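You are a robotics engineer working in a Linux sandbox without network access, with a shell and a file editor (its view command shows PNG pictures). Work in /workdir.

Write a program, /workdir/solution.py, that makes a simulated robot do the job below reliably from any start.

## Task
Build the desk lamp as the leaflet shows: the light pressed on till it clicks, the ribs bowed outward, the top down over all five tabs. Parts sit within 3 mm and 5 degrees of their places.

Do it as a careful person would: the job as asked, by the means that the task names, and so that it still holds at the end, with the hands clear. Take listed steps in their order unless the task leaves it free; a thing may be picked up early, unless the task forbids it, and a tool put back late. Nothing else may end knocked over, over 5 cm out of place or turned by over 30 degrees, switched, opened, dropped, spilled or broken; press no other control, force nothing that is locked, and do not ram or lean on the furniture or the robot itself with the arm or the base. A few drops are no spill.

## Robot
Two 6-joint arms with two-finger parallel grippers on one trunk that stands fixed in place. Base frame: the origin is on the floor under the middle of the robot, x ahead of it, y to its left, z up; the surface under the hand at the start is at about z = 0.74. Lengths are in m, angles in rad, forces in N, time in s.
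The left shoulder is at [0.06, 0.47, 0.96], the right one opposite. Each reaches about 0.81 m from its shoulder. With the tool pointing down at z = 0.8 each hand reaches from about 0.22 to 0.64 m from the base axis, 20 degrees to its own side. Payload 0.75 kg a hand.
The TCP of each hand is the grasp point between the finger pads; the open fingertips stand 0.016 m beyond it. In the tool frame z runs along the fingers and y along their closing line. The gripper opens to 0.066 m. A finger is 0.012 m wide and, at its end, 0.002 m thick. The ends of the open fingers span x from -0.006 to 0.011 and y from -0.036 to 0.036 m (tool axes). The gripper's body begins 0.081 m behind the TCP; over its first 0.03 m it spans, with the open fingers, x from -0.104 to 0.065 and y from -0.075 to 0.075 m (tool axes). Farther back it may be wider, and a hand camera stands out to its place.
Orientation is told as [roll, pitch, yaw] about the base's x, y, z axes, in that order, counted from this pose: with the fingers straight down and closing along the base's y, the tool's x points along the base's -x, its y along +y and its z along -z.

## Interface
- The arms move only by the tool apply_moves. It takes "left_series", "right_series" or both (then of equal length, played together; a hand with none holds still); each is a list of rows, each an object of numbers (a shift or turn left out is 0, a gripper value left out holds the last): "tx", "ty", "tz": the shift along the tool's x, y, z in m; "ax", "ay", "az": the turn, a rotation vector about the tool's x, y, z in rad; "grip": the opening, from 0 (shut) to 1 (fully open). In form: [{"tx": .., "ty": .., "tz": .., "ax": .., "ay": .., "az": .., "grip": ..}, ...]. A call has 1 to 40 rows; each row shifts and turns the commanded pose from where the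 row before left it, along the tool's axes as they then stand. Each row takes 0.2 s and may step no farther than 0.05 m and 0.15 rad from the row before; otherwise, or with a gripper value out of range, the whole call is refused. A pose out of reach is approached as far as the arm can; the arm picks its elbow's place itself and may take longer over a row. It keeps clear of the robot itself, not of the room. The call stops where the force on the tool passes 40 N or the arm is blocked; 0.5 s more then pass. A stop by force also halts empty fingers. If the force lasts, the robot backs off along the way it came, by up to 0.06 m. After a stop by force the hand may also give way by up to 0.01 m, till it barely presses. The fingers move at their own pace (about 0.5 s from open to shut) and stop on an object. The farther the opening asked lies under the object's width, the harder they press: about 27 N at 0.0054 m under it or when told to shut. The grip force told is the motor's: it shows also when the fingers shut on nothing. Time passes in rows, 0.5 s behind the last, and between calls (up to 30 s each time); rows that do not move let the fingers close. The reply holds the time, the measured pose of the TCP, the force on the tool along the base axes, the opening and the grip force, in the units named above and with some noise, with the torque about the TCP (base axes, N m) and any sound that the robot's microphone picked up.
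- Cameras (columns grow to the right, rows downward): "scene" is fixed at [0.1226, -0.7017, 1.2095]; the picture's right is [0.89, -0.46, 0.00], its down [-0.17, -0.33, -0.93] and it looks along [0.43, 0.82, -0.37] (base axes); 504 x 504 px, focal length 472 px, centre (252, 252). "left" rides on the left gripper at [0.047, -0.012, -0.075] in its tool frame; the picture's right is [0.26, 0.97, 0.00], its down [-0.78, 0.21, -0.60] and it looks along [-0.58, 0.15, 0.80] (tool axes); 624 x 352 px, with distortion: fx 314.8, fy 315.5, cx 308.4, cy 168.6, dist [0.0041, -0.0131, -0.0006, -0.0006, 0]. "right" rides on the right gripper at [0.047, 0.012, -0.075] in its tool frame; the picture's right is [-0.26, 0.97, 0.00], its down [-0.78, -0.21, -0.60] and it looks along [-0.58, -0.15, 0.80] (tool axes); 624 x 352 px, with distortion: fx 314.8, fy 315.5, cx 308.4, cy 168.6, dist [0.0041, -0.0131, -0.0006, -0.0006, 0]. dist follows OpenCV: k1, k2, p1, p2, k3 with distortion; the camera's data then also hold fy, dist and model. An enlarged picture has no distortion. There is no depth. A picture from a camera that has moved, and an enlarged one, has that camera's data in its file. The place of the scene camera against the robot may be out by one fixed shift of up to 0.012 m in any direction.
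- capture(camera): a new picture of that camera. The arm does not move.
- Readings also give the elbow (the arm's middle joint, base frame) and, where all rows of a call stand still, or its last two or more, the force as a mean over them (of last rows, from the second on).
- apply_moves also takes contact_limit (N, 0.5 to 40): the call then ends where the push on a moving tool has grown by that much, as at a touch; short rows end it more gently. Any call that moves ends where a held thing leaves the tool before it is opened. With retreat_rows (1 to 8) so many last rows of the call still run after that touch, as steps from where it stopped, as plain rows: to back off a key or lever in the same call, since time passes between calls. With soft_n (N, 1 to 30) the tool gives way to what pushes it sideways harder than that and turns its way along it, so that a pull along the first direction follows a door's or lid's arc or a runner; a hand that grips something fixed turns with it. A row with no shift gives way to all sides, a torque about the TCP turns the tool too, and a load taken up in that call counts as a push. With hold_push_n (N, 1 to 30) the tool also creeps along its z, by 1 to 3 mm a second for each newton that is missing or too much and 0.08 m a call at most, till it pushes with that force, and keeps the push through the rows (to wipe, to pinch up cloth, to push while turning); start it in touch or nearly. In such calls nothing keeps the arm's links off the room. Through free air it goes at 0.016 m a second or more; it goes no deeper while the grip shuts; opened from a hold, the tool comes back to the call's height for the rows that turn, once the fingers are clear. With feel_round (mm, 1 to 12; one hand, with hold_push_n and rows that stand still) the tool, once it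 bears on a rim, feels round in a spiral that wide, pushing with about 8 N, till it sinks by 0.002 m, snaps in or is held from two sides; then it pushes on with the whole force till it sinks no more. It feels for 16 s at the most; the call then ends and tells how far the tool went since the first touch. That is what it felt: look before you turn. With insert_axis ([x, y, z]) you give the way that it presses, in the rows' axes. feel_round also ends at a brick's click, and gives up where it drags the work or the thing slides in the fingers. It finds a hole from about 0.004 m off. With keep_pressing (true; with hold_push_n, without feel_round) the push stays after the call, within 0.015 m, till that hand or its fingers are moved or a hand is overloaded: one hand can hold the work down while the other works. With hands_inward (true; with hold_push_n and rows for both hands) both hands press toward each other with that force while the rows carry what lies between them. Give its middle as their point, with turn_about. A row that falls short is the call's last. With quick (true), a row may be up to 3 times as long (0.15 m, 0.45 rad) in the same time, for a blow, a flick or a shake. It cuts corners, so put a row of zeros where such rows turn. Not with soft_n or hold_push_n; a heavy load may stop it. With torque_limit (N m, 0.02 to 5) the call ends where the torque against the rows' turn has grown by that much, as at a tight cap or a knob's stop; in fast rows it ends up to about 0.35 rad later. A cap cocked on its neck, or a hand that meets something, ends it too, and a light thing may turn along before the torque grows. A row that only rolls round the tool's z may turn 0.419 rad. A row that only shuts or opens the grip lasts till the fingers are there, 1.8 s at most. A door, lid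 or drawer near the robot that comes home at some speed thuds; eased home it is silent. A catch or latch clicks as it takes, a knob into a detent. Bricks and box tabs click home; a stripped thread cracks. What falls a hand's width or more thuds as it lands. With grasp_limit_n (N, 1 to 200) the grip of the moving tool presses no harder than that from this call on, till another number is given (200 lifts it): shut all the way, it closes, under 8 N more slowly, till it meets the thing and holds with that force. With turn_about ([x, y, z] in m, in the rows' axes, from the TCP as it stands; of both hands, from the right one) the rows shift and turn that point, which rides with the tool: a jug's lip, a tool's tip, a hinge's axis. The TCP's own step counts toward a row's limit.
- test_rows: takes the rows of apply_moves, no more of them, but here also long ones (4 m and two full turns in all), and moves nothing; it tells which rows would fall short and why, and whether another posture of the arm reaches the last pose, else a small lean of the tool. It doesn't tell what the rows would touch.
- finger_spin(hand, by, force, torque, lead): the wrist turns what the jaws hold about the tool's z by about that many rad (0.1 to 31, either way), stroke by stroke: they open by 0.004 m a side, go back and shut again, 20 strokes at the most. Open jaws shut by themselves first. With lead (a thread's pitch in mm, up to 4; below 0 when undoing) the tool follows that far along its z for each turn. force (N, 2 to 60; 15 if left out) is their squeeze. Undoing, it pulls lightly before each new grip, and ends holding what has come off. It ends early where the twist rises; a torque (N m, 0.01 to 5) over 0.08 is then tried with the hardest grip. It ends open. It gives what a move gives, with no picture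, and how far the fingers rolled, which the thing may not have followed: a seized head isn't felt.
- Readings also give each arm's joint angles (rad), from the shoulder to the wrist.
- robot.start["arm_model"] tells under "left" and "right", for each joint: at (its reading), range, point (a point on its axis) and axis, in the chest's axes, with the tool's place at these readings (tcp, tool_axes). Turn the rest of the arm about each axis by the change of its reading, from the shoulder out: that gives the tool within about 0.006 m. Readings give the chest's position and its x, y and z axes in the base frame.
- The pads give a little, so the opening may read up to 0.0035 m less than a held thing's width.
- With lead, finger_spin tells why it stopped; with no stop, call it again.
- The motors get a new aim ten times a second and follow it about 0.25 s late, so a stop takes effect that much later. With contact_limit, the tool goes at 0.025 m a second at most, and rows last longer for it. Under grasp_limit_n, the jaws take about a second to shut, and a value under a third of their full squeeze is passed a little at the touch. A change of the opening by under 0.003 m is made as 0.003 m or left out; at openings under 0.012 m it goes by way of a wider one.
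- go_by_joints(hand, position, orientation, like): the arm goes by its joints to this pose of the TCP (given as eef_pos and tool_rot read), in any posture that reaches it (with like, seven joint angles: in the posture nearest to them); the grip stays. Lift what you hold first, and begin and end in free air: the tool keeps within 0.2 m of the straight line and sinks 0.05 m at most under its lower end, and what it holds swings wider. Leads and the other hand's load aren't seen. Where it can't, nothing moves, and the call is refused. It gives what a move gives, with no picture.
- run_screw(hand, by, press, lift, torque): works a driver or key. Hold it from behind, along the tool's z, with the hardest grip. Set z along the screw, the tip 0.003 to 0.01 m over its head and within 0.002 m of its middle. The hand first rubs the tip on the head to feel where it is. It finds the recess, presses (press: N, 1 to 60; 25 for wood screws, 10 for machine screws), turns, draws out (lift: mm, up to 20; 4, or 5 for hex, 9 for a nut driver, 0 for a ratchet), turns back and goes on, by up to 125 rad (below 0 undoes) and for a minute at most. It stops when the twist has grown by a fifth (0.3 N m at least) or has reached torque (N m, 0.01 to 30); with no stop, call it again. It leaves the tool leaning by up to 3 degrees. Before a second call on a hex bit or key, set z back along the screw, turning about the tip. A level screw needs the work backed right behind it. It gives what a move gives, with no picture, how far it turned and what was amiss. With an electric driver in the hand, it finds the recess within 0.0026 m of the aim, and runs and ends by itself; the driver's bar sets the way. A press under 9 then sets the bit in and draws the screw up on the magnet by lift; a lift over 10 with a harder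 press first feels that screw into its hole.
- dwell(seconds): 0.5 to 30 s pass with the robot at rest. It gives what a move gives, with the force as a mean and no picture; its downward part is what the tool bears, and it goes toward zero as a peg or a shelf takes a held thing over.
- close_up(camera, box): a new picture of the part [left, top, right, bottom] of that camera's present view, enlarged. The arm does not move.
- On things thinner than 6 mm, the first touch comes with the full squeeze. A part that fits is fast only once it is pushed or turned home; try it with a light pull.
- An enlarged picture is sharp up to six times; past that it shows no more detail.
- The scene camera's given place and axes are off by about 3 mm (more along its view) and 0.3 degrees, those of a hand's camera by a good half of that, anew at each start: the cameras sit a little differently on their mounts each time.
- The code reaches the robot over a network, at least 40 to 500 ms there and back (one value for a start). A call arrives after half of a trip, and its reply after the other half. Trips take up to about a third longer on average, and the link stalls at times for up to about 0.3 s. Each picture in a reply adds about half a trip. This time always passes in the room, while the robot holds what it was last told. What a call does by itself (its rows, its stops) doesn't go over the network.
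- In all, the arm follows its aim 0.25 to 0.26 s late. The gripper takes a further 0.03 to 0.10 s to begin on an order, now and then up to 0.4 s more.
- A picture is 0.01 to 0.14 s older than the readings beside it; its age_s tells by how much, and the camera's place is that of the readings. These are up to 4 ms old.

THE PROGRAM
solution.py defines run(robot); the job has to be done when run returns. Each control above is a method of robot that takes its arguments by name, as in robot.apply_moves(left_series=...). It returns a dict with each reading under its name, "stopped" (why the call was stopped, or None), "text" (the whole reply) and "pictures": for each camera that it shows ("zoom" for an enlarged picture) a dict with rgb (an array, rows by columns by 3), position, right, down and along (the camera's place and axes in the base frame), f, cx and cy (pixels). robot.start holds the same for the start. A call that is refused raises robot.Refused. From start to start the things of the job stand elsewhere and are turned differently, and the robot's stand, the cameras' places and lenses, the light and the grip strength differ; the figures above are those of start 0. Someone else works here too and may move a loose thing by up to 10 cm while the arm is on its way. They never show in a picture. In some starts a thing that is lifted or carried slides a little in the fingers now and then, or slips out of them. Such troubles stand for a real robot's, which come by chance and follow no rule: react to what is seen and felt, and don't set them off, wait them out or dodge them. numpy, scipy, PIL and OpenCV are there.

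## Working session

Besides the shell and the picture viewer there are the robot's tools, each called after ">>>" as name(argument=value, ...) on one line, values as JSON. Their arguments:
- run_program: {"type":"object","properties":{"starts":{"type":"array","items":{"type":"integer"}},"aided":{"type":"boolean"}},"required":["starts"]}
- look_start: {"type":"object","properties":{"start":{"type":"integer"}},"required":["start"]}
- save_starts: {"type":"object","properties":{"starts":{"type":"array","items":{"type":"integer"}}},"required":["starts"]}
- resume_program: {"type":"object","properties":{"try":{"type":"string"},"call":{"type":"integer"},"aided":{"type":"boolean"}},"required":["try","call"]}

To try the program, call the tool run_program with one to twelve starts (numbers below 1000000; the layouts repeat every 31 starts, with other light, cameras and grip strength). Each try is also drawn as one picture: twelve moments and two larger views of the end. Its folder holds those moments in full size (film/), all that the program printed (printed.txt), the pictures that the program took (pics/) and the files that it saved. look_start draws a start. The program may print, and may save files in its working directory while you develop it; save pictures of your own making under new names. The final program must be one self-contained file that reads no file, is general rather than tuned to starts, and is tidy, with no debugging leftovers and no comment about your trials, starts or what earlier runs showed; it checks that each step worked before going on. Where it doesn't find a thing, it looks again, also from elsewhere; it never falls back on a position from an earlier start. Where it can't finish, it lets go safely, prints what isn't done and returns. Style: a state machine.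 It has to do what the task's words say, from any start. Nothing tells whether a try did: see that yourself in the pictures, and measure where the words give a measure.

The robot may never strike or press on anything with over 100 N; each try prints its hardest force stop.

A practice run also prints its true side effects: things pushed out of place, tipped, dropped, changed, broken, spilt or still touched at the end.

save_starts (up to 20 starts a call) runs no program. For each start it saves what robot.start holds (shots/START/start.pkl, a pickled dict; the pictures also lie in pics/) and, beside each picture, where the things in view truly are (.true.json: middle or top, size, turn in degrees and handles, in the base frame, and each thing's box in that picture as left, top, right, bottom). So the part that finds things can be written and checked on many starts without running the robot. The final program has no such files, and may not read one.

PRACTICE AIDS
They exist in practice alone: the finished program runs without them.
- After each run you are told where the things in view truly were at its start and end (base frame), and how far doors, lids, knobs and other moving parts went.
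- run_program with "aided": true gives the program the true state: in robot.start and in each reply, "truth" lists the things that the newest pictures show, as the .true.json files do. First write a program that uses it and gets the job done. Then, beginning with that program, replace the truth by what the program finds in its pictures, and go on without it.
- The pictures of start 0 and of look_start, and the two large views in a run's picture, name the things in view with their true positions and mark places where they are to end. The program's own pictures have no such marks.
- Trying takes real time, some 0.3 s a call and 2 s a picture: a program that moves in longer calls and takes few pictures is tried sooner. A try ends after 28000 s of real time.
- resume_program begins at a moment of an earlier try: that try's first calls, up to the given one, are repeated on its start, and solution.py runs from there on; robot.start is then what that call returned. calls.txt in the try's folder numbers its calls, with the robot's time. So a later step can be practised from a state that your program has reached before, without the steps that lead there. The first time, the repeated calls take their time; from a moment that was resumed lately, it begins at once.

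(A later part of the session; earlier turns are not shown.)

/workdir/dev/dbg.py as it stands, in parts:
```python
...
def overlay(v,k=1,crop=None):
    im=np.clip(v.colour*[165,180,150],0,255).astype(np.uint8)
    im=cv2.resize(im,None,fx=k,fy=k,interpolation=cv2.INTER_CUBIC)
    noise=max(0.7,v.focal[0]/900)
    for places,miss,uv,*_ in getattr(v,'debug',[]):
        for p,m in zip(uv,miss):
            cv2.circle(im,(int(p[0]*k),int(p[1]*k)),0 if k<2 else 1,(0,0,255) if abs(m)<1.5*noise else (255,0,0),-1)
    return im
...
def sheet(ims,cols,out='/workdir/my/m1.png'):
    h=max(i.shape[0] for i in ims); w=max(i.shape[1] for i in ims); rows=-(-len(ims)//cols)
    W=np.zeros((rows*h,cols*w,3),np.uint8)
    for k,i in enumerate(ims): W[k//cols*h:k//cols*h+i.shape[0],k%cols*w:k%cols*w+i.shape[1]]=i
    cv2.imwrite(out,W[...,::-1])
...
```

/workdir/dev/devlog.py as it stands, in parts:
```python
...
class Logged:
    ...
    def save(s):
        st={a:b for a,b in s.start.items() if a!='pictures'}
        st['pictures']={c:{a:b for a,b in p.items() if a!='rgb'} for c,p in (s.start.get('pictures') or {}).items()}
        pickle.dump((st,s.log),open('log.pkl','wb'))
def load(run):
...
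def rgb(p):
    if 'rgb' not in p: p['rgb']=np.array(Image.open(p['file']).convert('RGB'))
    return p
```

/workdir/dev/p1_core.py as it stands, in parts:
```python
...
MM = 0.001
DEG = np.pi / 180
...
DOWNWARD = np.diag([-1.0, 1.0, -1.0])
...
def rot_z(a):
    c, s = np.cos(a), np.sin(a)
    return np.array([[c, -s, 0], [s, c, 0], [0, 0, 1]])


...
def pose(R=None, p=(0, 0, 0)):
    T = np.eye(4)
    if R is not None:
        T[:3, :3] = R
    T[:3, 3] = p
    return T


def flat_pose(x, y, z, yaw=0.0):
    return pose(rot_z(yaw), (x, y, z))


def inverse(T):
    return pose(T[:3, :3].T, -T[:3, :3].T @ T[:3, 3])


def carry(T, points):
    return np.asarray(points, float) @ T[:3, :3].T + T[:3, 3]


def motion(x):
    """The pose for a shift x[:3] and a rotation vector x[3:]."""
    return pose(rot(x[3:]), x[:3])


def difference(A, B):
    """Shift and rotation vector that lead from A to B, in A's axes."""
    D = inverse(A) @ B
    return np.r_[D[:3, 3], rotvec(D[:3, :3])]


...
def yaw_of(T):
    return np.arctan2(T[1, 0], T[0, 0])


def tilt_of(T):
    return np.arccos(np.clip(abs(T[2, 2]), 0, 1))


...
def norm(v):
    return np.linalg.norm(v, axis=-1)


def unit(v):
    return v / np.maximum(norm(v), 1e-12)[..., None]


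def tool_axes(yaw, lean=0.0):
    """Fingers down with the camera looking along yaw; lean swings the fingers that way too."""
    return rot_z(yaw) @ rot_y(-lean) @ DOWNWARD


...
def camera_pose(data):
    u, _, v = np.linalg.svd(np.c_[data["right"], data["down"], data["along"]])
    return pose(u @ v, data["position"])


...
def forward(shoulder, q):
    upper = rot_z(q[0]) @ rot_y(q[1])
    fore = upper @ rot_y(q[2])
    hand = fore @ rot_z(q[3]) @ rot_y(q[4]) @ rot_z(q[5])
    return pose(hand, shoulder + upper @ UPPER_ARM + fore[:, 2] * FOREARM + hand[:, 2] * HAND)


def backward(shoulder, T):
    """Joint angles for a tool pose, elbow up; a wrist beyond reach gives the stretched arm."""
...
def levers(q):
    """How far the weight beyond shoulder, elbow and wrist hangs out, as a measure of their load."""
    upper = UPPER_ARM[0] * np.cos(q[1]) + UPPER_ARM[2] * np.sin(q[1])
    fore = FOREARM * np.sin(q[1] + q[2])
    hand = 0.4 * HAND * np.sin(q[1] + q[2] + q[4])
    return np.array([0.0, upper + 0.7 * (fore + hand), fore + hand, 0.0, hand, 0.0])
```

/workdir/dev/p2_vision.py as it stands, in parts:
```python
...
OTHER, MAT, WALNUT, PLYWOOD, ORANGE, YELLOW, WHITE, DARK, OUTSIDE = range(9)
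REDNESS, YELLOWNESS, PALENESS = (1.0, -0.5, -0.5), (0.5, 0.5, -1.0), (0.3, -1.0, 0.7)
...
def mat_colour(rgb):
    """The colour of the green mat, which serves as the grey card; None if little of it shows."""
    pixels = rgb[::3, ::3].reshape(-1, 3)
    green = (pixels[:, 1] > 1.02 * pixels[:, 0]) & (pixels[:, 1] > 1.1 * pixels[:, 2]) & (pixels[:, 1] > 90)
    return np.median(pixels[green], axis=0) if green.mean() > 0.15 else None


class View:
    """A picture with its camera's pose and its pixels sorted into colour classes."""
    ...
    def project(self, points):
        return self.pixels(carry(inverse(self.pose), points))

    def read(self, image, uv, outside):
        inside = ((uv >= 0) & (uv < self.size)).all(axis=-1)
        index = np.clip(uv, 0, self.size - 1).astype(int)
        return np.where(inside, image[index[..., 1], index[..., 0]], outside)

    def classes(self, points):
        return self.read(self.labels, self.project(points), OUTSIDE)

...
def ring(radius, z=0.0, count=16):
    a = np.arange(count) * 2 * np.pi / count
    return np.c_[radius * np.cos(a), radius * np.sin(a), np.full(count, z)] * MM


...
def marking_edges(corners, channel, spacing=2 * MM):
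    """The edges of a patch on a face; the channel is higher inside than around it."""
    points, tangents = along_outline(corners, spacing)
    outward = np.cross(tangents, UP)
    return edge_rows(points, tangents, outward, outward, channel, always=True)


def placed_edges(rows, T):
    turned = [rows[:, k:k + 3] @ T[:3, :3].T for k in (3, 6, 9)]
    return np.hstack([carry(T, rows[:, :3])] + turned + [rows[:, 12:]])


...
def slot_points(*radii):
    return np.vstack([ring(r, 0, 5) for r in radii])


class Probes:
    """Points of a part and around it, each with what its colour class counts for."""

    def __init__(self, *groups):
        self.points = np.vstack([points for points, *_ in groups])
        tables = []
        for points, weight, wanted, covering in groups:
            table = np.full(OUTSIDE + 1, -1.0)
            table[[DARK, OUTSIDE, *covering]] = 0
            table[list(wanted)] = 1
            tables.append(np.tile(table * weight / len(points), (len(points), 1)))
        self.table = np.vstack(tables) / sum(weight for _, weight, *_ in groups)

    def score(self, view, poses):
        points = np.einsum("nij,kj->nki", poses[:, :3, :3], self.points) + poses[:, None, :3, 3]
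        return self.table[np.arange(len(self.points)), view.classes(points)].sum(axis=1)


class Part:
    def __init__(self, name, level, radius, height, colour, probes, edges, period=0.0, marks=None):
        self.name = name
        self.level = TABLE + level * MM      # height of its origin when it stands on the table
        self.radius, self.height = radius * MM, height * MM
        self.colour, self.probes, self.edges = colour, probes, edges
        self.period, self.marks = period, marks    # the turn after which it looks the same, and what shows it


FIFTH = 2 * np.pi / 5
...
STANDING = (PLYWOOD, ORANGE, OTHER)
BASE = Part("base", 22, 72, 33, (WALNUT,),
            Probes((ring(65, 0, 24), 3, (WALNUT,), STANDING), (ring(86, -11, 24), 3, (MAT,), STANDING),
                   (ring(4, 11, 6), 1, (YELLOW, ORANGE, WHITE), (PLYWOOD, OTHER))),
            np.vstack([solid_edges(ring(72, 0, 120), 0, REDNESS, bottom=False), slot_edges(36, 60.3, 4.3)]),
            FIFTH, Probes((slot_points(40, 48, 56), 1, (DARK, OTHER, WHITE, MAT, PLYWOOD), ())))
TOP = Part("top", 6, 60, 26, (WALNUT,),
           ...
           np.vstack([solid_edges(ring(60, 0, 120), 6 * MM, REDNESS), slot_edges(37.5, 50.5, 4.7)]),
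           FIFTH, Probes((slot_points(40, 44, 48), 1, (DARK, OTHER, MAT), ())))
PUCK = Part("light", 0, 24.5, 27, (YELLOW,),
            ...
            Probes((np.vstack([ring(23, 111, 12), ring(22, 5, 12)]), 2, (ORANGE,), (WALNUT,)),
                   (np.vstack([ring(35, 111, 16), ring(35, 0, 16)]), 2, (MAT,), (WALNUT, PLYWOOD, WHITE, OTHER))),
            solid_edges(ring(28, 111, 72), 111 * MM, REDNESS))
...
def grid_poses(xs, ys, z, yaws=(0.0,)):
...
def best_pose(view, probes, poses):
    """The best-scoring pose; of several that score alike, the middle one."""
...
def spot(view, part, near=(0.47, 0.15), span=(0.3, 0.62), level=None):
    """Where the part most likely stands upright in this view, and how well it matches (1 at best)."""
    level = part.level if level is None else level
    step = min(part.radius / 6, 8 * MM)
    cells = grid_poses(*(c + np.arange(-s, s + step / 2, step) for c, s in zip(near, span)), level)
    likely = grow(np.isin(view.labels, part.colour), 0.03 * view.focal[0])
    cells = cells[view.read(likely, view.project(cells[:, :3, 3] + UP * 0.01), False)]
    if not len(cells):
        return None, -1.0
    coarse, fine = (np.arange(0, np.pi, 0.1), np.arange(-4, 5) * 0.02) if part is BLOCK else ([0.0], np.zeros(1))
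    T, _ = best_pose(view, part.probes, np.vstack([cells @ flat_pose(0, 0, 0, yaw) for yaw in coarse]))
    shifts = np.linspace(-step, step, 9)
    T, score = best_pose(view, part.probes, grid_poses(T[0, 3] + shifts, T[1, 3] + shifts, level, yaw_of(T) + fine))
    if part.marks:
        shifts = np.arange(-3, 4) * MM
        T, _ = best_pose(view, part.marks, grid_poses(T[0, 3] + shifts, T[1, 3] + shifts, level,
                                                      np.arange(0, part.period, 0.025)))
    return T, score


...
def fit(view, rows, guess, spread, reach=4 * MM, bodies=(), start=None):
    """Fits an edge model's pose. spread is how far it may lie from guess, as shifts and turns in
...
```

View /workdir/my/m1.png

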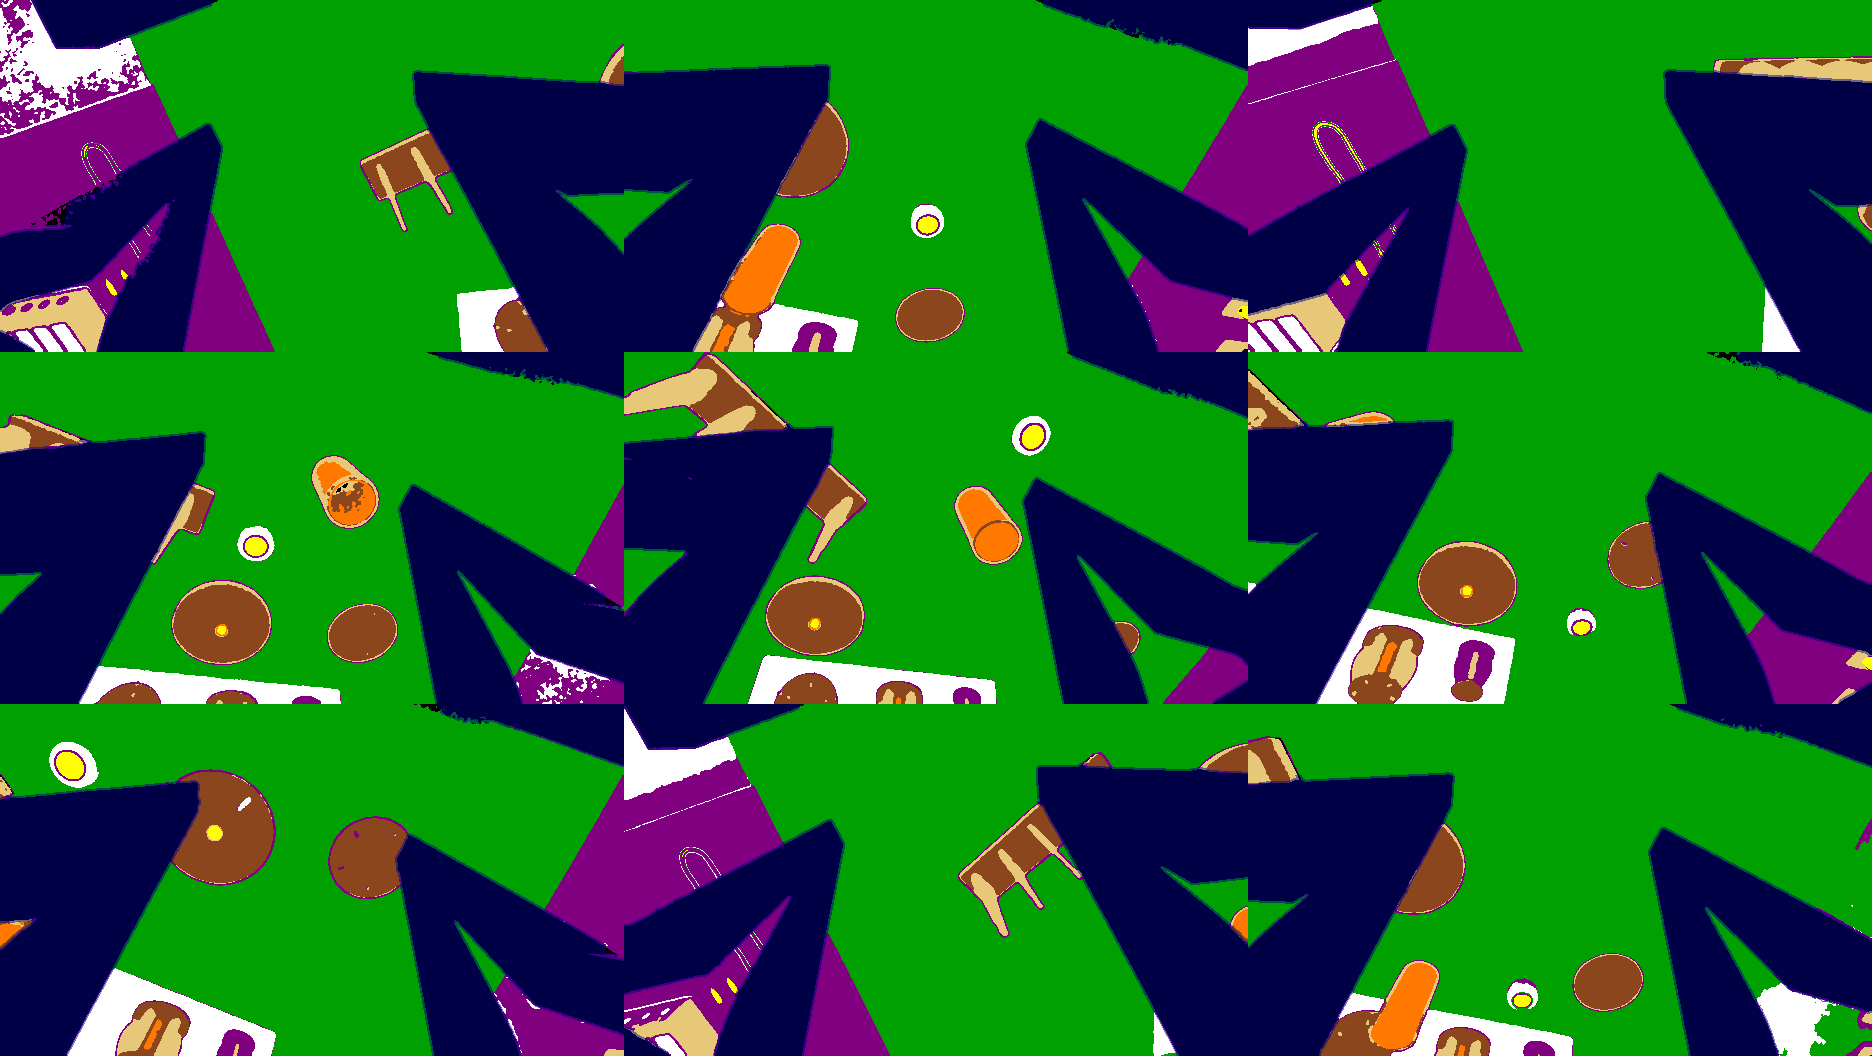

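```bash
cd /workdir; python3 - <<'E'
import re
s=open('dev/p2_vision.py').read()
s=s.replace('''            FIFTH, Probes((slot_points(40, 48, 56), 1, (DARK, OTHER, WHITE, MAT, PLYWOOD), ())))''','''            FIFTH, slot_points(39, 45, 51, 57))''')
s=s.replace('''           FIFTH, Probes((slot_points(40, 44, 48), 1, (DARK, OTHER, MAT), ())))''','''           FIFTH, slot_points(40, 44, 48))''')
s=s.replace("2, (MAT,), (WALNUT, PLYWOOD, WHITE, OTHER))),","2, (MAT,), STANDING + (WALNUT, WHITE))),")
s=s.replace('''        points = np.einsum("nij,kj->nki", poses[:, :3, :3], self.points) + poses[:, None, :3, 3]
        return self.table[np.arange(len(self.points)), view.classes(points)].sum(axis=1)
''','''        return self.table[np.arange(len(self.points)), view.classes(spread_over(poses, self.points))].sum(axis=1)
''')
s=s.replace('''class Probes:''','''def spread_over(poses, points):
    return np.einsum("nij,kj->nki", poses[:, :3, :3], points) + poses[:, None, :3, 3]


class Probes:''')
s=s.replace('''    if part.marks:
        shifts = np.arange(-3, 4) * MM
        T, _ = best_pose(view, part.marks, grid_poses(T[0, 3] + shifts, T[1, 3] + shifts, level,
                                                      np.arange(0, part.period, 0.025)))
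    return T, score
''','''    if part.slots is not None:
        shifts = np.arange(-4, 5) * MM
        poses = grid_poses(T[0, 3] + shifts, T[1, 3] + shifts, level, np.arange(0, part.period, 0.025))
        redness = cv2.GaussianBlur(view.colour @ np.float32(REDNESS), (0, 0), 1.0)
        redness[view.hidden] = usual = np.median(view.read(redness, view.project(carry(T, ring(45))), 0.3))
        T = poses[view.read(redness, view.project(spread_over(poses, part.slots)), usual).sum(axis=1).argmin()]
    return T, score
''')
s=s.replace("period=0.0, marks=None","period=0.0, slots=None").replace("self.period, self.marks = period, marks    # the turn after which it looks the same, and what shows it","self.period, self.slots = period, slots    # the turn after which it looks the same; points in its slots")
open('dev/p2_vision.py','w').write(s)
E
cat > dev/p3_calib.py <<'E'
from p2_vision import *  # DBG


# ---------------------------------------------------------------- calibration

class Calibration:
    """Where the hand truly is at given joint readings. The joints' zero errors, their give under
    load and the camera's seat are learnt from pictures of the lamp base, which lies level."""

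    SPREAD = np.r_[np.full(6, 0.03), np.full(3, 0.03), np.full(3, 1.2 * MM), np.full(3, 0.003)]
    NOISE = np.r_[np.full(3, 0.7 * MM), np.full(3, 0.004)]

    def __init__(self, shoulder, mount):
        self.shoulder, self.given_mount = shoulder, mount
        self.values = np.zeros(len(self.SPREAD))
        self.rounds = []    # for each place of the base: its x, y and yaw, and the sightings made of it

    def error(self, q, values=None):
        values = self.values if values is None else values
        error = values[:6].copy()
        error[[1, 2, 4]] += values[6:9] * levers(q)[[1, 2, 4]]
        return error

    def tool(self, q, values=None):
        return forward(self.shoulder, q + self.error(q, values))

    def mount(self, values=None):
        return self.given_mount @ motion((self.values if values is None else values)[9:])

    def camera(self, q, values=None):
        return self.tool(q, values) @ self.mount(values)

    def joints(self, T):
        """The joint readings at which the tool truly stands at T."""
        q = backward(self.shoulder, T)
        return q - self.error(q - self.error(q))

    def begin_round(self):
        self.rounds.append([None, []])

    def learn(self, q, seen):
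        """Takes in the base's pose as seen by the camera; returns its pose on the table."""
        base = self.camera(q) @ seen
        latest = self.rounds[-1]
        if latest[0] is None:
            latest[0] = np.r_[base[:2, 3], yaw_of(base)]
        turns = round((latest[0][2] - yaw_of(base)) / FIFTH)
        latest[1].append((q, seen @ flat_pose(0, 0, 0, turns * FIFTH)))
        rounds, n = [r for r in self.rounds if r[1]], len(self.values)

        def misses(x):
            rows = [x[:n] / self.SPREAD]
            for (px, py, yaw), (_, sightings) in zip(x[n:].reshape(-1, 3), rounds):
                place = flat_pose(px, py, BASE.level, yaw)
                rows += [difference(place, self.camera(q_, x[:n]) @ seen_) / self.NOISE for q_, seen_ in sightings]
            return np.concatenate(rows)

        start = np.concatenate([self.values] + [r[0] for r in rounds])
        x = least_squares(misses, start, x_scale=0.01, loss="soft_l1", f_scale=3.0, max_nfev=20).x
        self.values = x[:n]
        for r, place in zip(rounds, x[n:].reshape(-1, 3)):
            r[0] = place
        self.misses = misses(x)[n:].reshape(-1, 6) * self.NOISE  # DBG
        return flat_pose(*latest[0][:2], BASE.level, latest[0][2])
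E
cat > dev/t2.py <<'E'
import sys; sys.path.insert(0,'/workdir/dev')
from devlog import *; from dbg import *; from p3_calib import *
import time
np.set_printoptions(suppress=True,linewidth=200,precision=1)
S=(1,3,4,5,6,8,12,19,21,24,26,30)
SH={'left':np.array([0.06,0.47,0.96]),'right':np.array([0.06,-0.47,0.96])}
rd=lambda r,h:pose(Rotation.from_euler('xyz',r[h+'_tool_rot']).as_matrix()@DOWNWARD,r[h+'_eef_pos'])
ims=[]; CAL={}
for s in S:
    st,log,pics=load(f'010_start{s}'); th={t['name']:t for t in st['truth']}
    for h in ('left','right'):
        M=inverse(rd(st,h))@camera_pose(st['pictures'][h]); c=Calibration(SH[h],M); c.begin_round(); CAL[s,h]=c
        out=[]; B=None
        for p in pics:
            if p['tag']!='base' or p['hand']!=h: continue
            q=backward(SH[h],camera_pose(p)@inverse(M))
            v=View(rgb(p),c.camera(q),mat_colour(p['rgb']))
            T,sc=spot(v,BASE)
            T,sh,n=fit(v,BASE.edges,T,[0.03]*3+[0.1]*3,6*MM)
            pre=norm(T[:3,3]-B[:3,3])*1000 if B is not None else -1
            out.append('%.2f/%.2f/%d pre%.1f,%.1f°'%(sc,sh,n,pre,tilt_of(T)/DEG))
            if sh<0.8: ims.append(overlay(v))
            if sh>0.6: B=c.learn(q,inverse(v.pose)@T)
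        if B is not None: print(s,h[0],' '.join(out),'res',np.abs(c.misses[:,:3]).max().round(4)*1000,(np.abs(c.misses[:,3:]).max()/DEG).round(2))
pickle.dump(CAL,open('/workdir/dev/cal010.pkl','wb'))
if ims: sheet(ims[:9],3)
E
python3 dev/t2.py
```

```text
1 l 1.00/0.91/203 pre-1.0,2.2° 0.96/0.88/190 pre1.1,0.5° 0.91/0.90/190 pre2.3,0.2° res 0.3 0.21
1 r 1.00/1.00/212 pre-1.0,4.0° res 0.0 0.05
3 l 1.00/0.86/203 pre-1.0,0.4° 0.98/0.89/200 pre1.0,0.4° 1.00/0.92/205 pre0.9,0.3° 0.92/0.89/186 pre2.2,0.1° 1.00/0.88/197 pre0.5,0.5° res 0.2 0.28
3 r 1.00/0.88/194 pre-1.0,1.4° 0.95/0.89/190 pre5.4,0.7° res 0.2 0.06
4 l 1.00/0.87/190 pre-1.0,1.5° 0.96/0.92/191 pre6.9,0.4° 0.91/0.87/183 pre3.2,0.6° res 0.4 0.25
5 l 0.94/0.82/173 pre-1.0,7.0° 0.95/0.88/179 pre3.4,0.4° 0.95/0.92/193 pre3.6,0.3° res 0.9 0.35
6 l 1.00/0.76/164 pre-1.0,3.1° 0.89/0.81/171 pre3.0,0.4° res 0.2 0.2
8 l 1.00/0.90/200 pre-1.0,2.4° 1.00/0.91/203 pre1.1,0.2° 0.89/0.86/181 pre5.5,0.1° res 0.2 0.15
8 r 1.00/0.83/184 pre-1.0,2.4° 0.89/0.83/178 pre7.2,0.9° res 0.3 0.13
12 l 1.00/0.94/233 pre-1.0,1.3° 1.00/0.87/193 pre9.5,1.6° 0.95/0.88/190 pre3.2,0.4° 0.95/0.86/180 pre2.2,0.4° 0.96/0.89/191 pre1.3,0.5° 1.00/0.87/193 pre1.0,0.3° res 0.9 0.26
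12 r 0.98/0.91/193 pre-1.0,3.9° 0.98/0.84/179 pre2.8,0.1° res 0.6 0.15
19 l 1.00/0.89/197 pre-1.0,4.3° 1.00/0.91/204 pre2.2,0.3° 0.88/0.84/177 pre4.4,0.3° res 0.4 0.16
21 l 1.00/0.96/211 pre-1.0,2.8° 1.00/0.95/208 pre3.9,0.3° 0.93/0.96/202 pre0.5,0.4° res 0.5 0.12
21 r 1.00/0.76/165 pre-1.0,1.8° 0.95/0.86/185 pre1.4,0.2° res 0.2 0.08
24 l 1.00/0.86/210 pre-1.0,1.7° 0.98/0.85/185 pre2.4,0.4° 1.00/0.81/180 pre1.4,0.5° 0.95/0.83/174 pre1.1,0.3° 1.00/0.77/171 pre0.5,0.6° 1.00/0.79/176 pre0.5,0.3° res 0.5 0.29
24 r 1.00/0.89/193 pre-1.0,2.3° 1.00/0.88/188 pre6.5,1.2° res 0.2 0.12
26 l 1.00/0.81/181 pre-1.0,1.3° 1.00/0.89/201 pre1.4,0.5° 1.00/0.78/169 pre1.0,0.5° 0.93/0.86/181 pre0.5,0.1° res 0.3 0.27
26 r 1.00/0.76/167 pre-1.0,3.2° 0.98/0.83/176 pre5.6,0.7° res 0.5 0.36
30 l 1.00/0.83/204 pre-1.0,3.4° 1.00/0.77/173 pre3.0,0.1° 1.00/0.78/173 pre1.7,0.0° 0.95/0.81/171 pre1.0,0.6° 1.00/0.75/168 pre0.2,0.5° 1.00/0.82/184 pre0.4,0.1° res 0.5 0.32
```

```bash
cd /workdir; cat > dev/t3.py <<'E'
import sys; sys.path.insert(0,'/workdir/dev')
from devlog import *; from dbg import *; from p3_calib import *
np.set_printoptions(suppress=True,linewidth=200,precision=1)
S=(1,3,4,5,6,8,12,19,21,24,26,30)
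SH={'left':np.array([0.06,0.47,0.96]),'right':np.array([0.06,-0.47,0.96])}
CAL=pickle.load(open('/workdir/dev/cal010.pkl','rb'))
ims={}
for s in S:
    st,log,pics=load(f'010_start{s}'); th={t['name']:t for t in st['truth']}; out=[]
    for p in pics:
        part={'top':TOP,'puck':PUCK,'tube':TUBE,'block':BLOCK,'base':BASE}.get(p['tag'])
        if part is None or part is BASE and (s!=30 or 'base' in ims): continue
        h=p['hand']; c=CAL[s,h]
        q=backward(SH[h],camera_pose(p)@inverse(c.given_mount))
        v=View(rgb(p),c.camera(q),mat_colour(p['rgb']))
        T,sc=spot(v,part)
        rows=part.edges
        if part is BLOCK:
            if np.cos(yaw_of(T))>0: T=T@flat_pose(0,0,0,np.pi)
            rows=np.vstack([rows]+[placed_edges(RIB_EDGES,S_) for S_ in RIB_SEATS])
        T2,sh,n=fit(v,rows,T,[0.01,0.01,0.003,0.01,0.01,0.1] if part is not BLOCK else [0.02]*3+[0.05]*3,5*MM)
        tr=th.get(NAMES[part.name])
        out.append('%s %.2f/%.2f/%d d%s e%s t%.1f'%(part.name,sc,sh,n,(T2[:3,3]-T[:3,3])*1000,(T2[:2,3]-tr['centre'][:2])*1000 if tr else '',tilt_of(T2)/DEG))
        if part.name not in ims or part is BLOCK and s==12: ims[part.name+('2' if part.name in ims else '')]=overlay(v,2)[:,300:1000]
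    print(s,' | '.join(out))
sheet(list(ims.values()),3)
E
python3 dev/t3.py
```

```text
1 block 0.80/0.62/482 d[ 2.4  1.9 -2.8] e[  8.9 -13.9] t0.7 | block 0.58/0.18/142 d[ 3.2 -0.1  2.5] e[ 6.8 -8.4] t6.1 | tube 0.57/0.99/142 d[ 0.4 -0.6 -2.2] e[-1.9 -5.6] t0.4 | top 1.00/0.97/205 d[ 1.  -0.2 -3. ] e[-0.6 -6.2] t0.2
3 block 0.77/0.57/430 d[ 1.8 -0.5 -3.4] e[-5.   5.1] t0.9 | block 0.60/0.46/364 d[ 1.6  1.6 -4.5] e[-7.   3.1] t1.0 | light 1.00/0.82/99 d[ 1.4 -0.3 -2.9] e[-1.9  0. ] t0.6 | tube 0.78/0.96/138 d[ 3.1 -1.2 -0.7] e[-2.2 -0.4] t0.4 | top 1.00/0.87/184 d[ 0.9  0.4 -1. ] e[-1.4  0.4] t0.2
4 block 0.71/0.49/390 d[ 0.1 -1.8  1.6] e[  8.5 -21.2] t3.1 | block 0.54/0.18/125 d[ -1.  -31.2  40. ] e[-10.9 -50.5] t1.6 | light 1.00/0.79/95 d[ 1.4 -0.5 -2.8] e[-2.7 -1.6] t0.2 | tube 0.48/0.96/138 d[ 7.1 -3.9 -2.2] e[-2.1 -1.1] t0.3 | top 1.00/0.95/202 d[ 1.8  0.  -3.9] e[-1.2  1. ] t0.2
5 block 0.68/0.15/117 d[  7.3   2.6 -21. ] e[ -5.8 -10.5] t7.5 | block 0.63/0.48/374 d[-2.1 -1.7  8. ] e[-7.8 14.3] t4.6 | light 1.00/0.76/91 d[ 1.6 -1.1 -4.3] e[-11.5 -18.7] t0.1 | tube 0.48/0.94/136 d[ 5.1 -2.9 -3.7] e[-17.8 -22.9] t0.4 | top 1.00/0.88/187 d[-0.  -0.5 -0.2] e[  2.2 -21.2] t0.2
6 block 0.62/0.45/352 d[-0.8 -4.6 -0.1] e[ 10.7 -14.6] t3.4 | block 0.47/0.46/345 d[ -1.1   4.7 -10.3] e[ -1.9 -15.7] t2.9 | light 1.00/0.75/90 d[ 2.4 -0.5 -5.2] e[6.2 4.8] t0.3 | tube 0.57/0.91/131 d[ 2.8 -1.5 -3.8] e[8.3 5.5] t0.4 | top 1.00/0.85/181 d[ 1.8  1.8 -5. ] e[ 3.8 12.8] t0.3
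8 block 0.75/0.55/423 d[ 3.4  2.6 -2.5] e[-3.2 -3.6] t0.6 | block 0.61/0.46/367 d[ 2.4  2.7 -3.8] e[-5.3 -3.6] t0.8 | light 1.00/0.75/90 d[ 1.6 -0.4 -3.3] e[ 7.  -2.8] t0.1 | tube 0.51/0.92/133 d[ 6.7 -2.5 -2. ] e[ 8.  -2.9] t0.3 | top 1.00/0.89/188 d[ 1.1  0.5 -3.6] e[ 9.5 -2.5] t0.3
12 block 0.74/0.56/435 d[-1.7 -5.   1.5] e[ 6.7 10.7] t0.8 | block 0.64/0.35/265 d[ -1.1 -13.4   4.9] e[7.  7.9] t0.5 | light 1.00/0.79/95 d[ 1.6 -0.2 -3. ] e[ -7.2 -10.3] t0.5 | tube 0.67/0.95/137 d[-1.3  1.2 -0.1] e[ -7.9 -11.1] t0.5 | top 1.00/0.90/191 d[ 0.7  0.1 -0.4] e[ -3.1 -10.7] t0.1
19 block 0.68/0.44/350 d[ 1.9 -2.7  2.9] e[20.5  0.6] t5.1 | block 0.44/0.22/165 d[ -6.3 -13.4  15.6] e[  3.4 -18.1] t0.8 | light 1.00/0.90/108 d[ 1.8  0.4 -3.2] e[15.8  8.7] t0.6 | tube 0.78/0.95/137 d[ 1.3 -0.1 -2.7] e[19.3  5.9] t0.4 | top 1.00/0.92/194 d[ 1.5  0.  -2.6] e[13.7  5.8] t0.3
21 block 0.75/0.51/402 d[ 1.6 -1.1 -2.4] e[-6.   2.7] t0.6 | block 0.68/0.39/306 d[-3.5 -3.  -3.1] e[-8.6 -0.1] t0.2 | light 1.00/0.73/88 d[ 1.5  0.1 -3.4] e[3.6 5.8] t0.2 | tube 0.46/0.94/136 d[ 0.3 -0.9 -0. ] e[9.1 1.2] t0.3 | top 1.00/0.96/203 d[ 1.6  0.1 -2.9] e[8.6 6.5] t0.2
24 block 0.75/0.53/410 d[ 1.4 -1.  -0.7] e[-0.3 -4.3] t0.8 | block 0.77/0.57/417 d[ 0.1 -1.8 -0.1] e[-1.3 -5.3] t0.7 | light 1.00/0.72/87 d[ 1.5 -1.5 -2.9] e[ 1.8 -1.1] t0.1 | tube 0.77/0.97/140 d[ 3.2 -2.6 -1.2] e[ 1.9 -1.5] t0.2 | top 1.00/0.87/184 d[ 1.  -0.5 -1.5] e[ 4.  -1.2] t0.2
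26 block 0.77/0.52/371 d[0.6 1.2 0.5] e[1.3 9.5] t1.0 | block 0.70/0.45/347 d[ 0.4 -1.8  0.4] e[2.4 8.2] t1.1 | light 1.00/0.81/97 d[ 2.1 -0.6 -2.9] e[ 4.3 -0.4] t0.5 | tube 0.69/0.95/137 d[ 1.2 -0.   0.6] e[ 4.9 -0.3] t0.4 | top 1.00/0.92/194 d[ 1.   0.3 -1.8] e[ 3.7 -0.4] t0.3
30 block 0.74/0.57/442 d[ 0.8 -2.6 -1.8] e[-6.9 -9.4] t2.5 | block 0.62/0.23/177 d[  0.2 -11.4  13.7] e[-17.4  -8.4] t1.5 | base 1.00/0.85/210 d[ 0.3 -0.1  0.1] e[ 8.7 10.2] t0.0 | light 1.00/0.72/86 d[ 1.3 -0.6 -2.8] e[12. 10.] t0.0 | tube 0.55/0.93/134 d[-0.6  0.8 -1.7] e[11.2 12.2] t0.3 | top 1.00/0.89/188 d[ 0.6  0.5 -3. ] e[ 3.8 13.7] t0.4
```

View /workdir/my/m1.png

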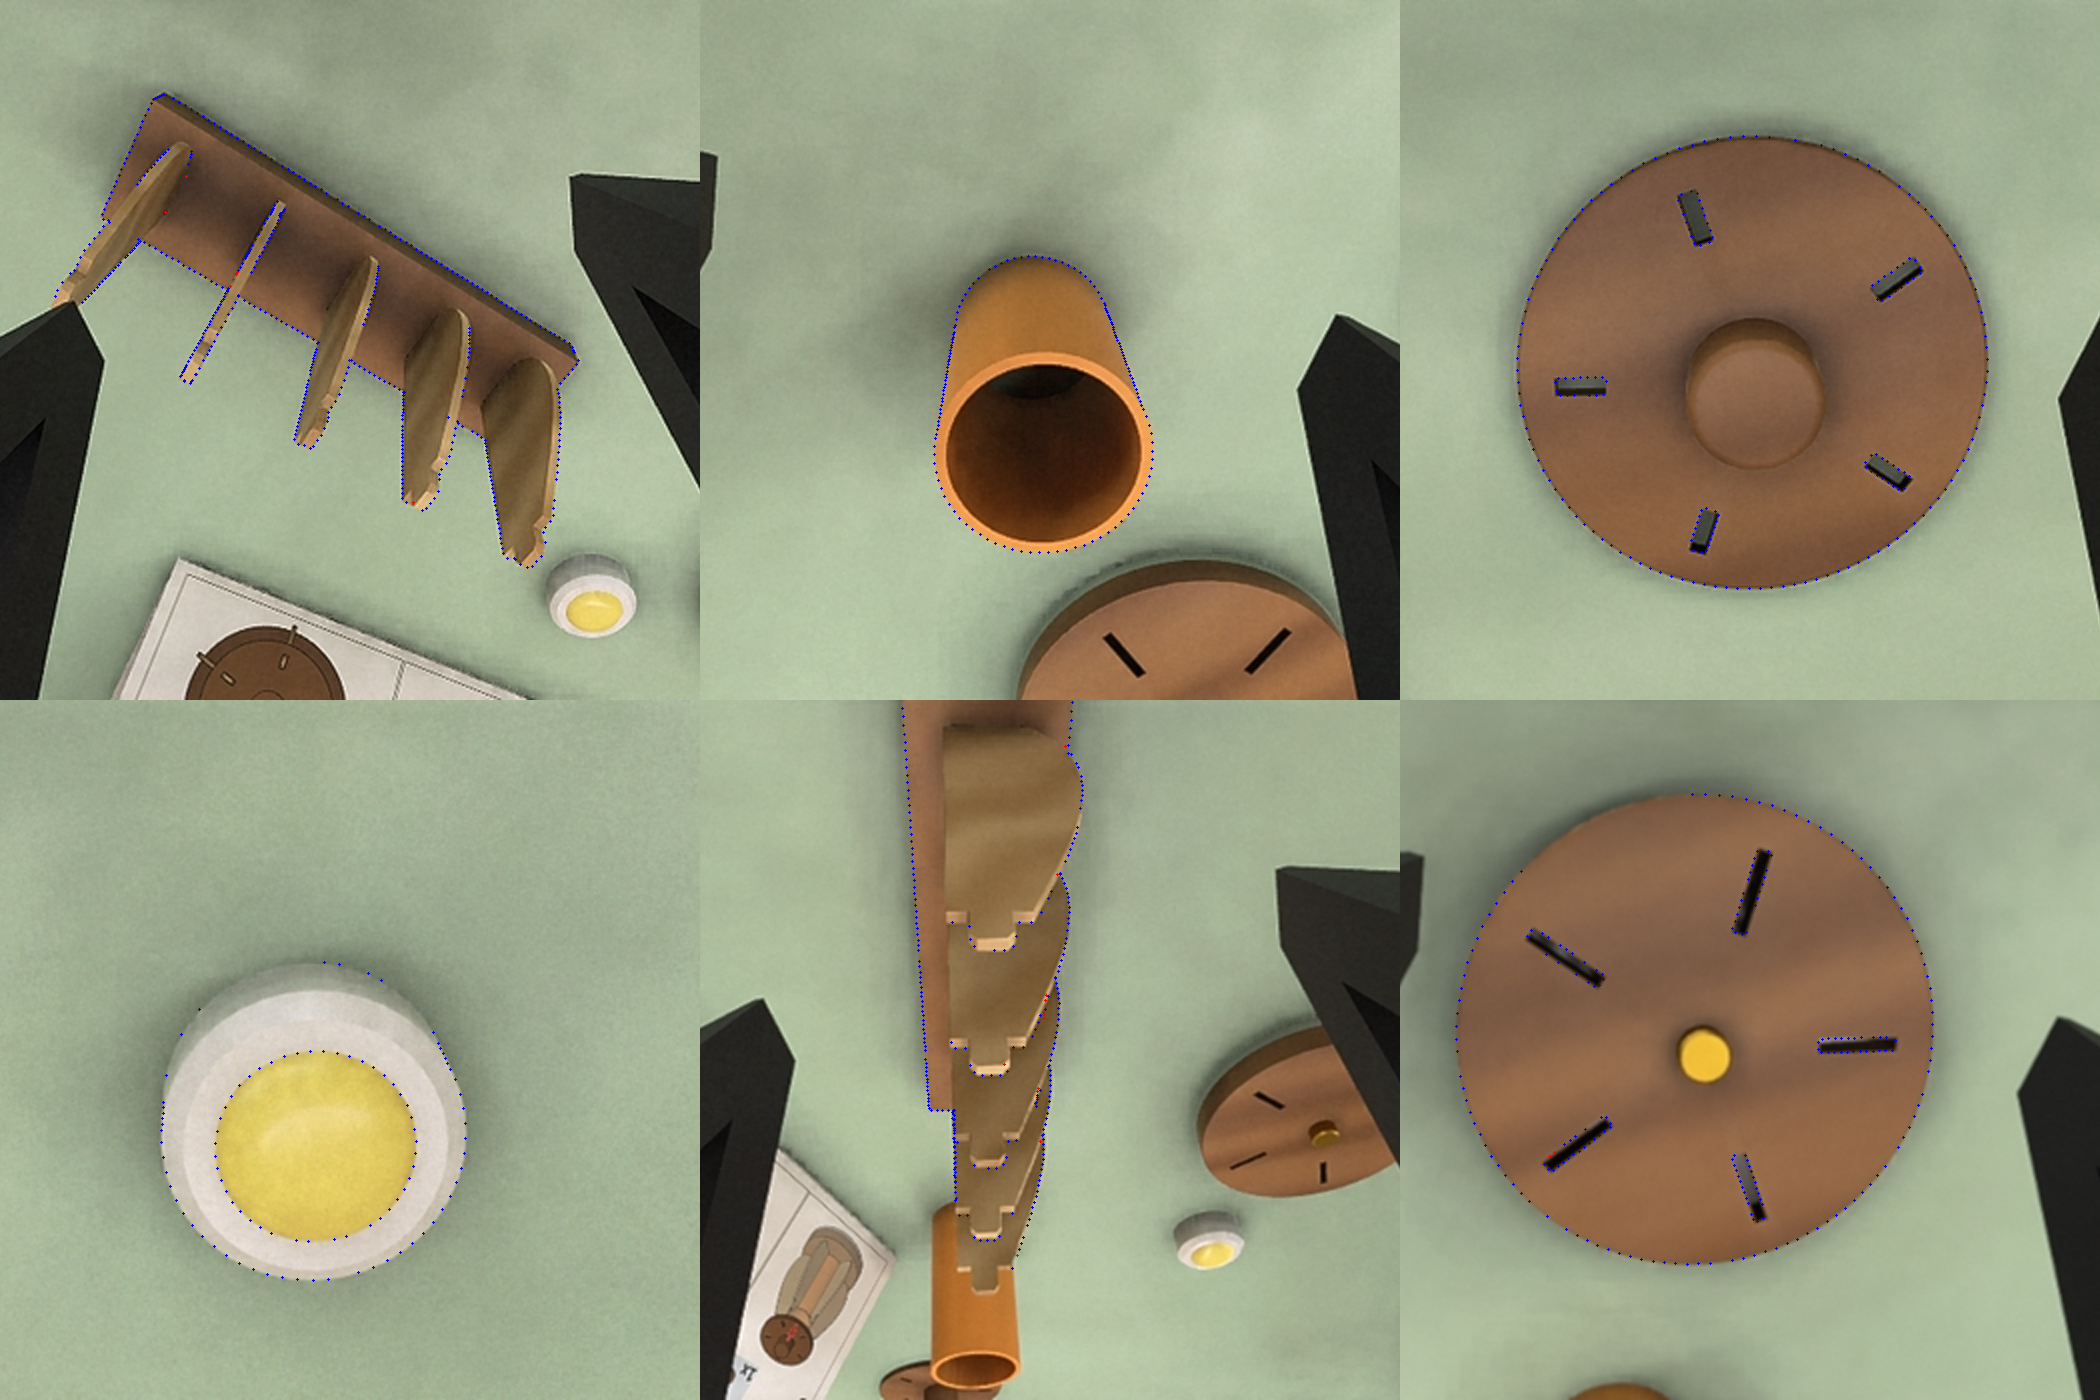

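```bash
cd /workdir; cat > dev/t4.py <<'E'
import sys; sys.path.insert(0,'/workdir/dev')
from devlog import *; from dbg import *; from p3_calib import *
np.set_printoptions(suppress=True,linewidth=200,precision=2)
S=(1,3,4,5,6,8,12,19,21,24,26,30)
SH={'left':np.array([0.06,0.47,0.96]),'right':np.array([0.06,-0.47,0.96])}
CAL=pickle.load(open('/workdir/dev/cal010.pkl','rb'))
R=[];G=[];Z=[]
for s in S:
    st,log,pics=load(f'010_start{s}')
    for p in pics:
        if p['tag'] not in('base','top'): continue
        part=BASE if p['tag']=='base' else TOP
        h=p['hand']; c=CAL[s,h]
        q=backward(SH[h],camera_pose(p)@inverse(c.given_mount))
        v=View(rgb(p),c.camera(q),mat_colour(p['rgb']))
        T,sc=spot(v,part); T,sh,n=fit(v,part.edges,T,[0.03]*3+[0.1]*3,6*MM)
        places,miss,uv,found,nr=v.debug[-1]
        # residual in mm by edge kind (positive = model outside)
        sc_=norm(T[:3,3]-v.pose[:3,3])/v.focal[0]*1000; r=norm(found[:,:2]); slot=found[:,15]>0; rad=(found[:,6:9]*unit(found[:,:3])).sum(1)
        ok=abs(miss)<1
        G.append([part is TOP]+[np.mean(miss[k&ok])*sc_ for k in (~slot,slot&(abs(rad)<.5),slot&(rad>.5),slot&(rad<-.5))])
        if part is TOP: continue
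        e=unit(inverse(T)@v.pose@[0,0,0,1])[:3]; e=unit((inverse(T)@v.pose)[:3,3])
        if np.hypot(*e[:2])<0.3: continue
        rows=marking_edges(ring(8,0,24),(0.6,0.6,-1.2))
        T2,sh,n=fit(v,rows,T@pose(None,(0,0,0.011)),[1e-5,1e-5,0.01,1e-4,1e-4,1e-4],3*MM)
        Z.append((difference(T,T2)[2]*1000,sh,np.hypot(*e[:2])))
G=np.array(G); print('rim, slot side, slot outer, slot inner'); print(np.nanmedian(G[G[:,0]==0],0),np.nanmedian(G[G[:,0]==1],0)); Z=np.array(Z); print(Z[:,0],np.median(Z,0))
E
python3 dev/t4.py 2>/dev/null
```

```text
rim, slot side, slot outer, slot inner
[ 0.    0.    0.23 -0.04  0.24] [ 1.    0.01  0.12 -0.06  0.38]
[7.98 7.4  7.4  7.95 7.36 8.03 7.47 7.72 7.43 7.73 7.9  7.56 7.65 7.8  7.6  7.56 7.95 7.23 7.62 7.83 7.69 7.72 7.54 8.07 8.09 7.92 7.54 7.53 8.14 7.93 7.61 7.5  7.33 7.99 7.21 7.73 7.83 7.98 8.04
 7.71 8.02 7.59 7.94 7.74 7.8  7.87 8.09 7.67 7.63 8.15 7.89 7.89 7.7  8.3  7.9  8.13 7.75] [7.74 0.71 0.49]
```

```bash
cd /workdir; cat > solution.py <<'E'
import sys; sys.path.insert(0,'/workdir/dev')
from p1_core import *
from devlog import Logged
def run(robot):
    robot=Logged(robot); st=robot.start; h='right'; SH=np.array([0.06,-0.47,0.96])
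    C=camera_pose(st['pictures']['scene']); p=np.array([0.33,-0.28,1.0])
    try:
        for turn,grip in ((0,0.0),(np.pi/2,0.0),(np.pi/2,1.0)):
            d=unit(p+[0,0,0.08]-C[:3,3]); yaw=np.arctan2(d[1],d[0]); lean=-np.arcsin(-d[2])
            R=tool_axes(yaw,lean)@rot_z(np.pi/2-turn)
            T=pose(R,p); q=backward(SH,T); print(q)
            robot.go_by_joints(hand=h,position=p.tolist(),orientation=Rotation.from_matrix(R@DOWNWARD).as_euler('xyz').tolist(),like=np.insert(q,2,0).tolist())
            robot.apply_moves(right_series=[{'grip':grip}]*3)
            c=inverse(C)@np.r_[p-R[:,2]*0.085,1]; u,v=252+472*c[:2]/c[2]; w=472*0.14/c[2]
            robot.close_up(camera='scene',box=[int(u-w),int(v-w),int(u+w),int(v+w)])
    finally: robot.save()
E
```

```text
(no output)
```

>>> run_program(starts=[0])

```text
start 0: the program ran to its end; ended at 10 s after 9 calls; force stops 0; side effects: none; picture: runs/011_start0/film.png
truly, at the start (base frame, m): lamp base middle [0.426, 0.095, 0.756], turned -87.0 degrees; shade tube middle [0.576, 0.069, 0.795], turned -148.0 degrees; plywood rib middle [0.513, -0.091, 0.816], turned 161.0 degrees; plywood rib middle [0.499, -0.135, 0.816], turned 161.0 degrees; plywood rib middle [0.484, -0.179, 0.816], turned 161.0 degrees; plywood rib middle [0.469, -0.222, 0.816], turned 161.0 degrees; plywood rib middle [0.455, -0.266, 0.816], turned 161.0 degrees; lamp top middle [0.641, 0.318, 0.753], turned 76.0 degrees; puck light middle [0.574, 0.173, 0.753], turned 45.0 degrees; slotted block middle [0.491, -0.181, 0.75], turned -109.0 degrees
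truly, at the end (base frame, m): lamp base middle [0.426, 0.095, 0.756], turned -87.0 degrees; shade tube middle [0.576, 0.069, 0.795], turned -148.0 degrees; plywood rib middle [0.513, -0.091, 0.816], turned 161.0 degrees; plywood rib middle [0.499, -0.135, 0.816], turned 161.0 degrees; plywood rib middle [0.484, -0.179, 0.816], turned 161.0 degrees; plywood rib middle [0.469, -0.222, 0.816], turned 161.0 degrees; plywood rib middle [0.455, -0.266, 0.816], turned 161.0 degrees; lamp top middle [0.641, 0.318, 0.753], turned 76.0 degrees; puck light middle [0.574, 0.173, 0.753], turned 45.0 degrees; slotted block middle [0.491, -0.181, 0.75], turned -109.0 degrees
[ 0.68077708  0.08065238  1.69619133 -0.111773    1.60961708  1.14727332]
[ 0.68077708  0.08065238  1.69619133 -0.111773    1.60961708 -0.42352301]
[ 0.68077708  0.08065238  1.69619133 -0.111773    1.60961708 -0.42352301]
```

```bash
cd /workdir; cat > dev/t5.py <<'E'
import sys; sys.path.insert(0,'/workdir/dev')
from devlog import *; from dbg import *
st,log,pics=load('011_start0'); ims=[]
rd=lambda r,h:pose(Rotation.from_euler('xyz',r[h+'_tool_rot']).as_matrix()@DOWNWARD,r[h+'_eef_pos'])
for k,p in enumerate(pics):
    rgb(p); T=rd(p['last'],'right'); C=inverse(camera_pose(p))@T
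    a,b=np.meshgrid(np.arange(-130,130,0.4),np.arange(-220,30,0.4))
    P=np.stack([a,0*a,b] if k==0 else [0*a,a,b],-1)*MM; X=carry(C,P)
    u=(p['f']*X[...,0]/X[...,2]+p['cx']).astype(np.float32); v=(p['f']*X[...,1]/X[...,2]+p['cy']).astype(np.float32)
    im=cv2.remap(p['rgb'],u,v,cv2.INTER_LINEAR); im=(255*(im/255.)**0.6).astype(np.uint8)
    for x in range(-120,130,20): im[::3,int((x+130)/0.4)]=(255,0,0) if x==0 else (0,200,255)
    for z in range(-200,30,20): im[int((z+220)/0.4),::3]=(255,0,0) if z==0 else (0,200,255)
    ims.append(im)
sheet(ims,3)
E
python3 dev/t5.py
```

```text
(no output)
```

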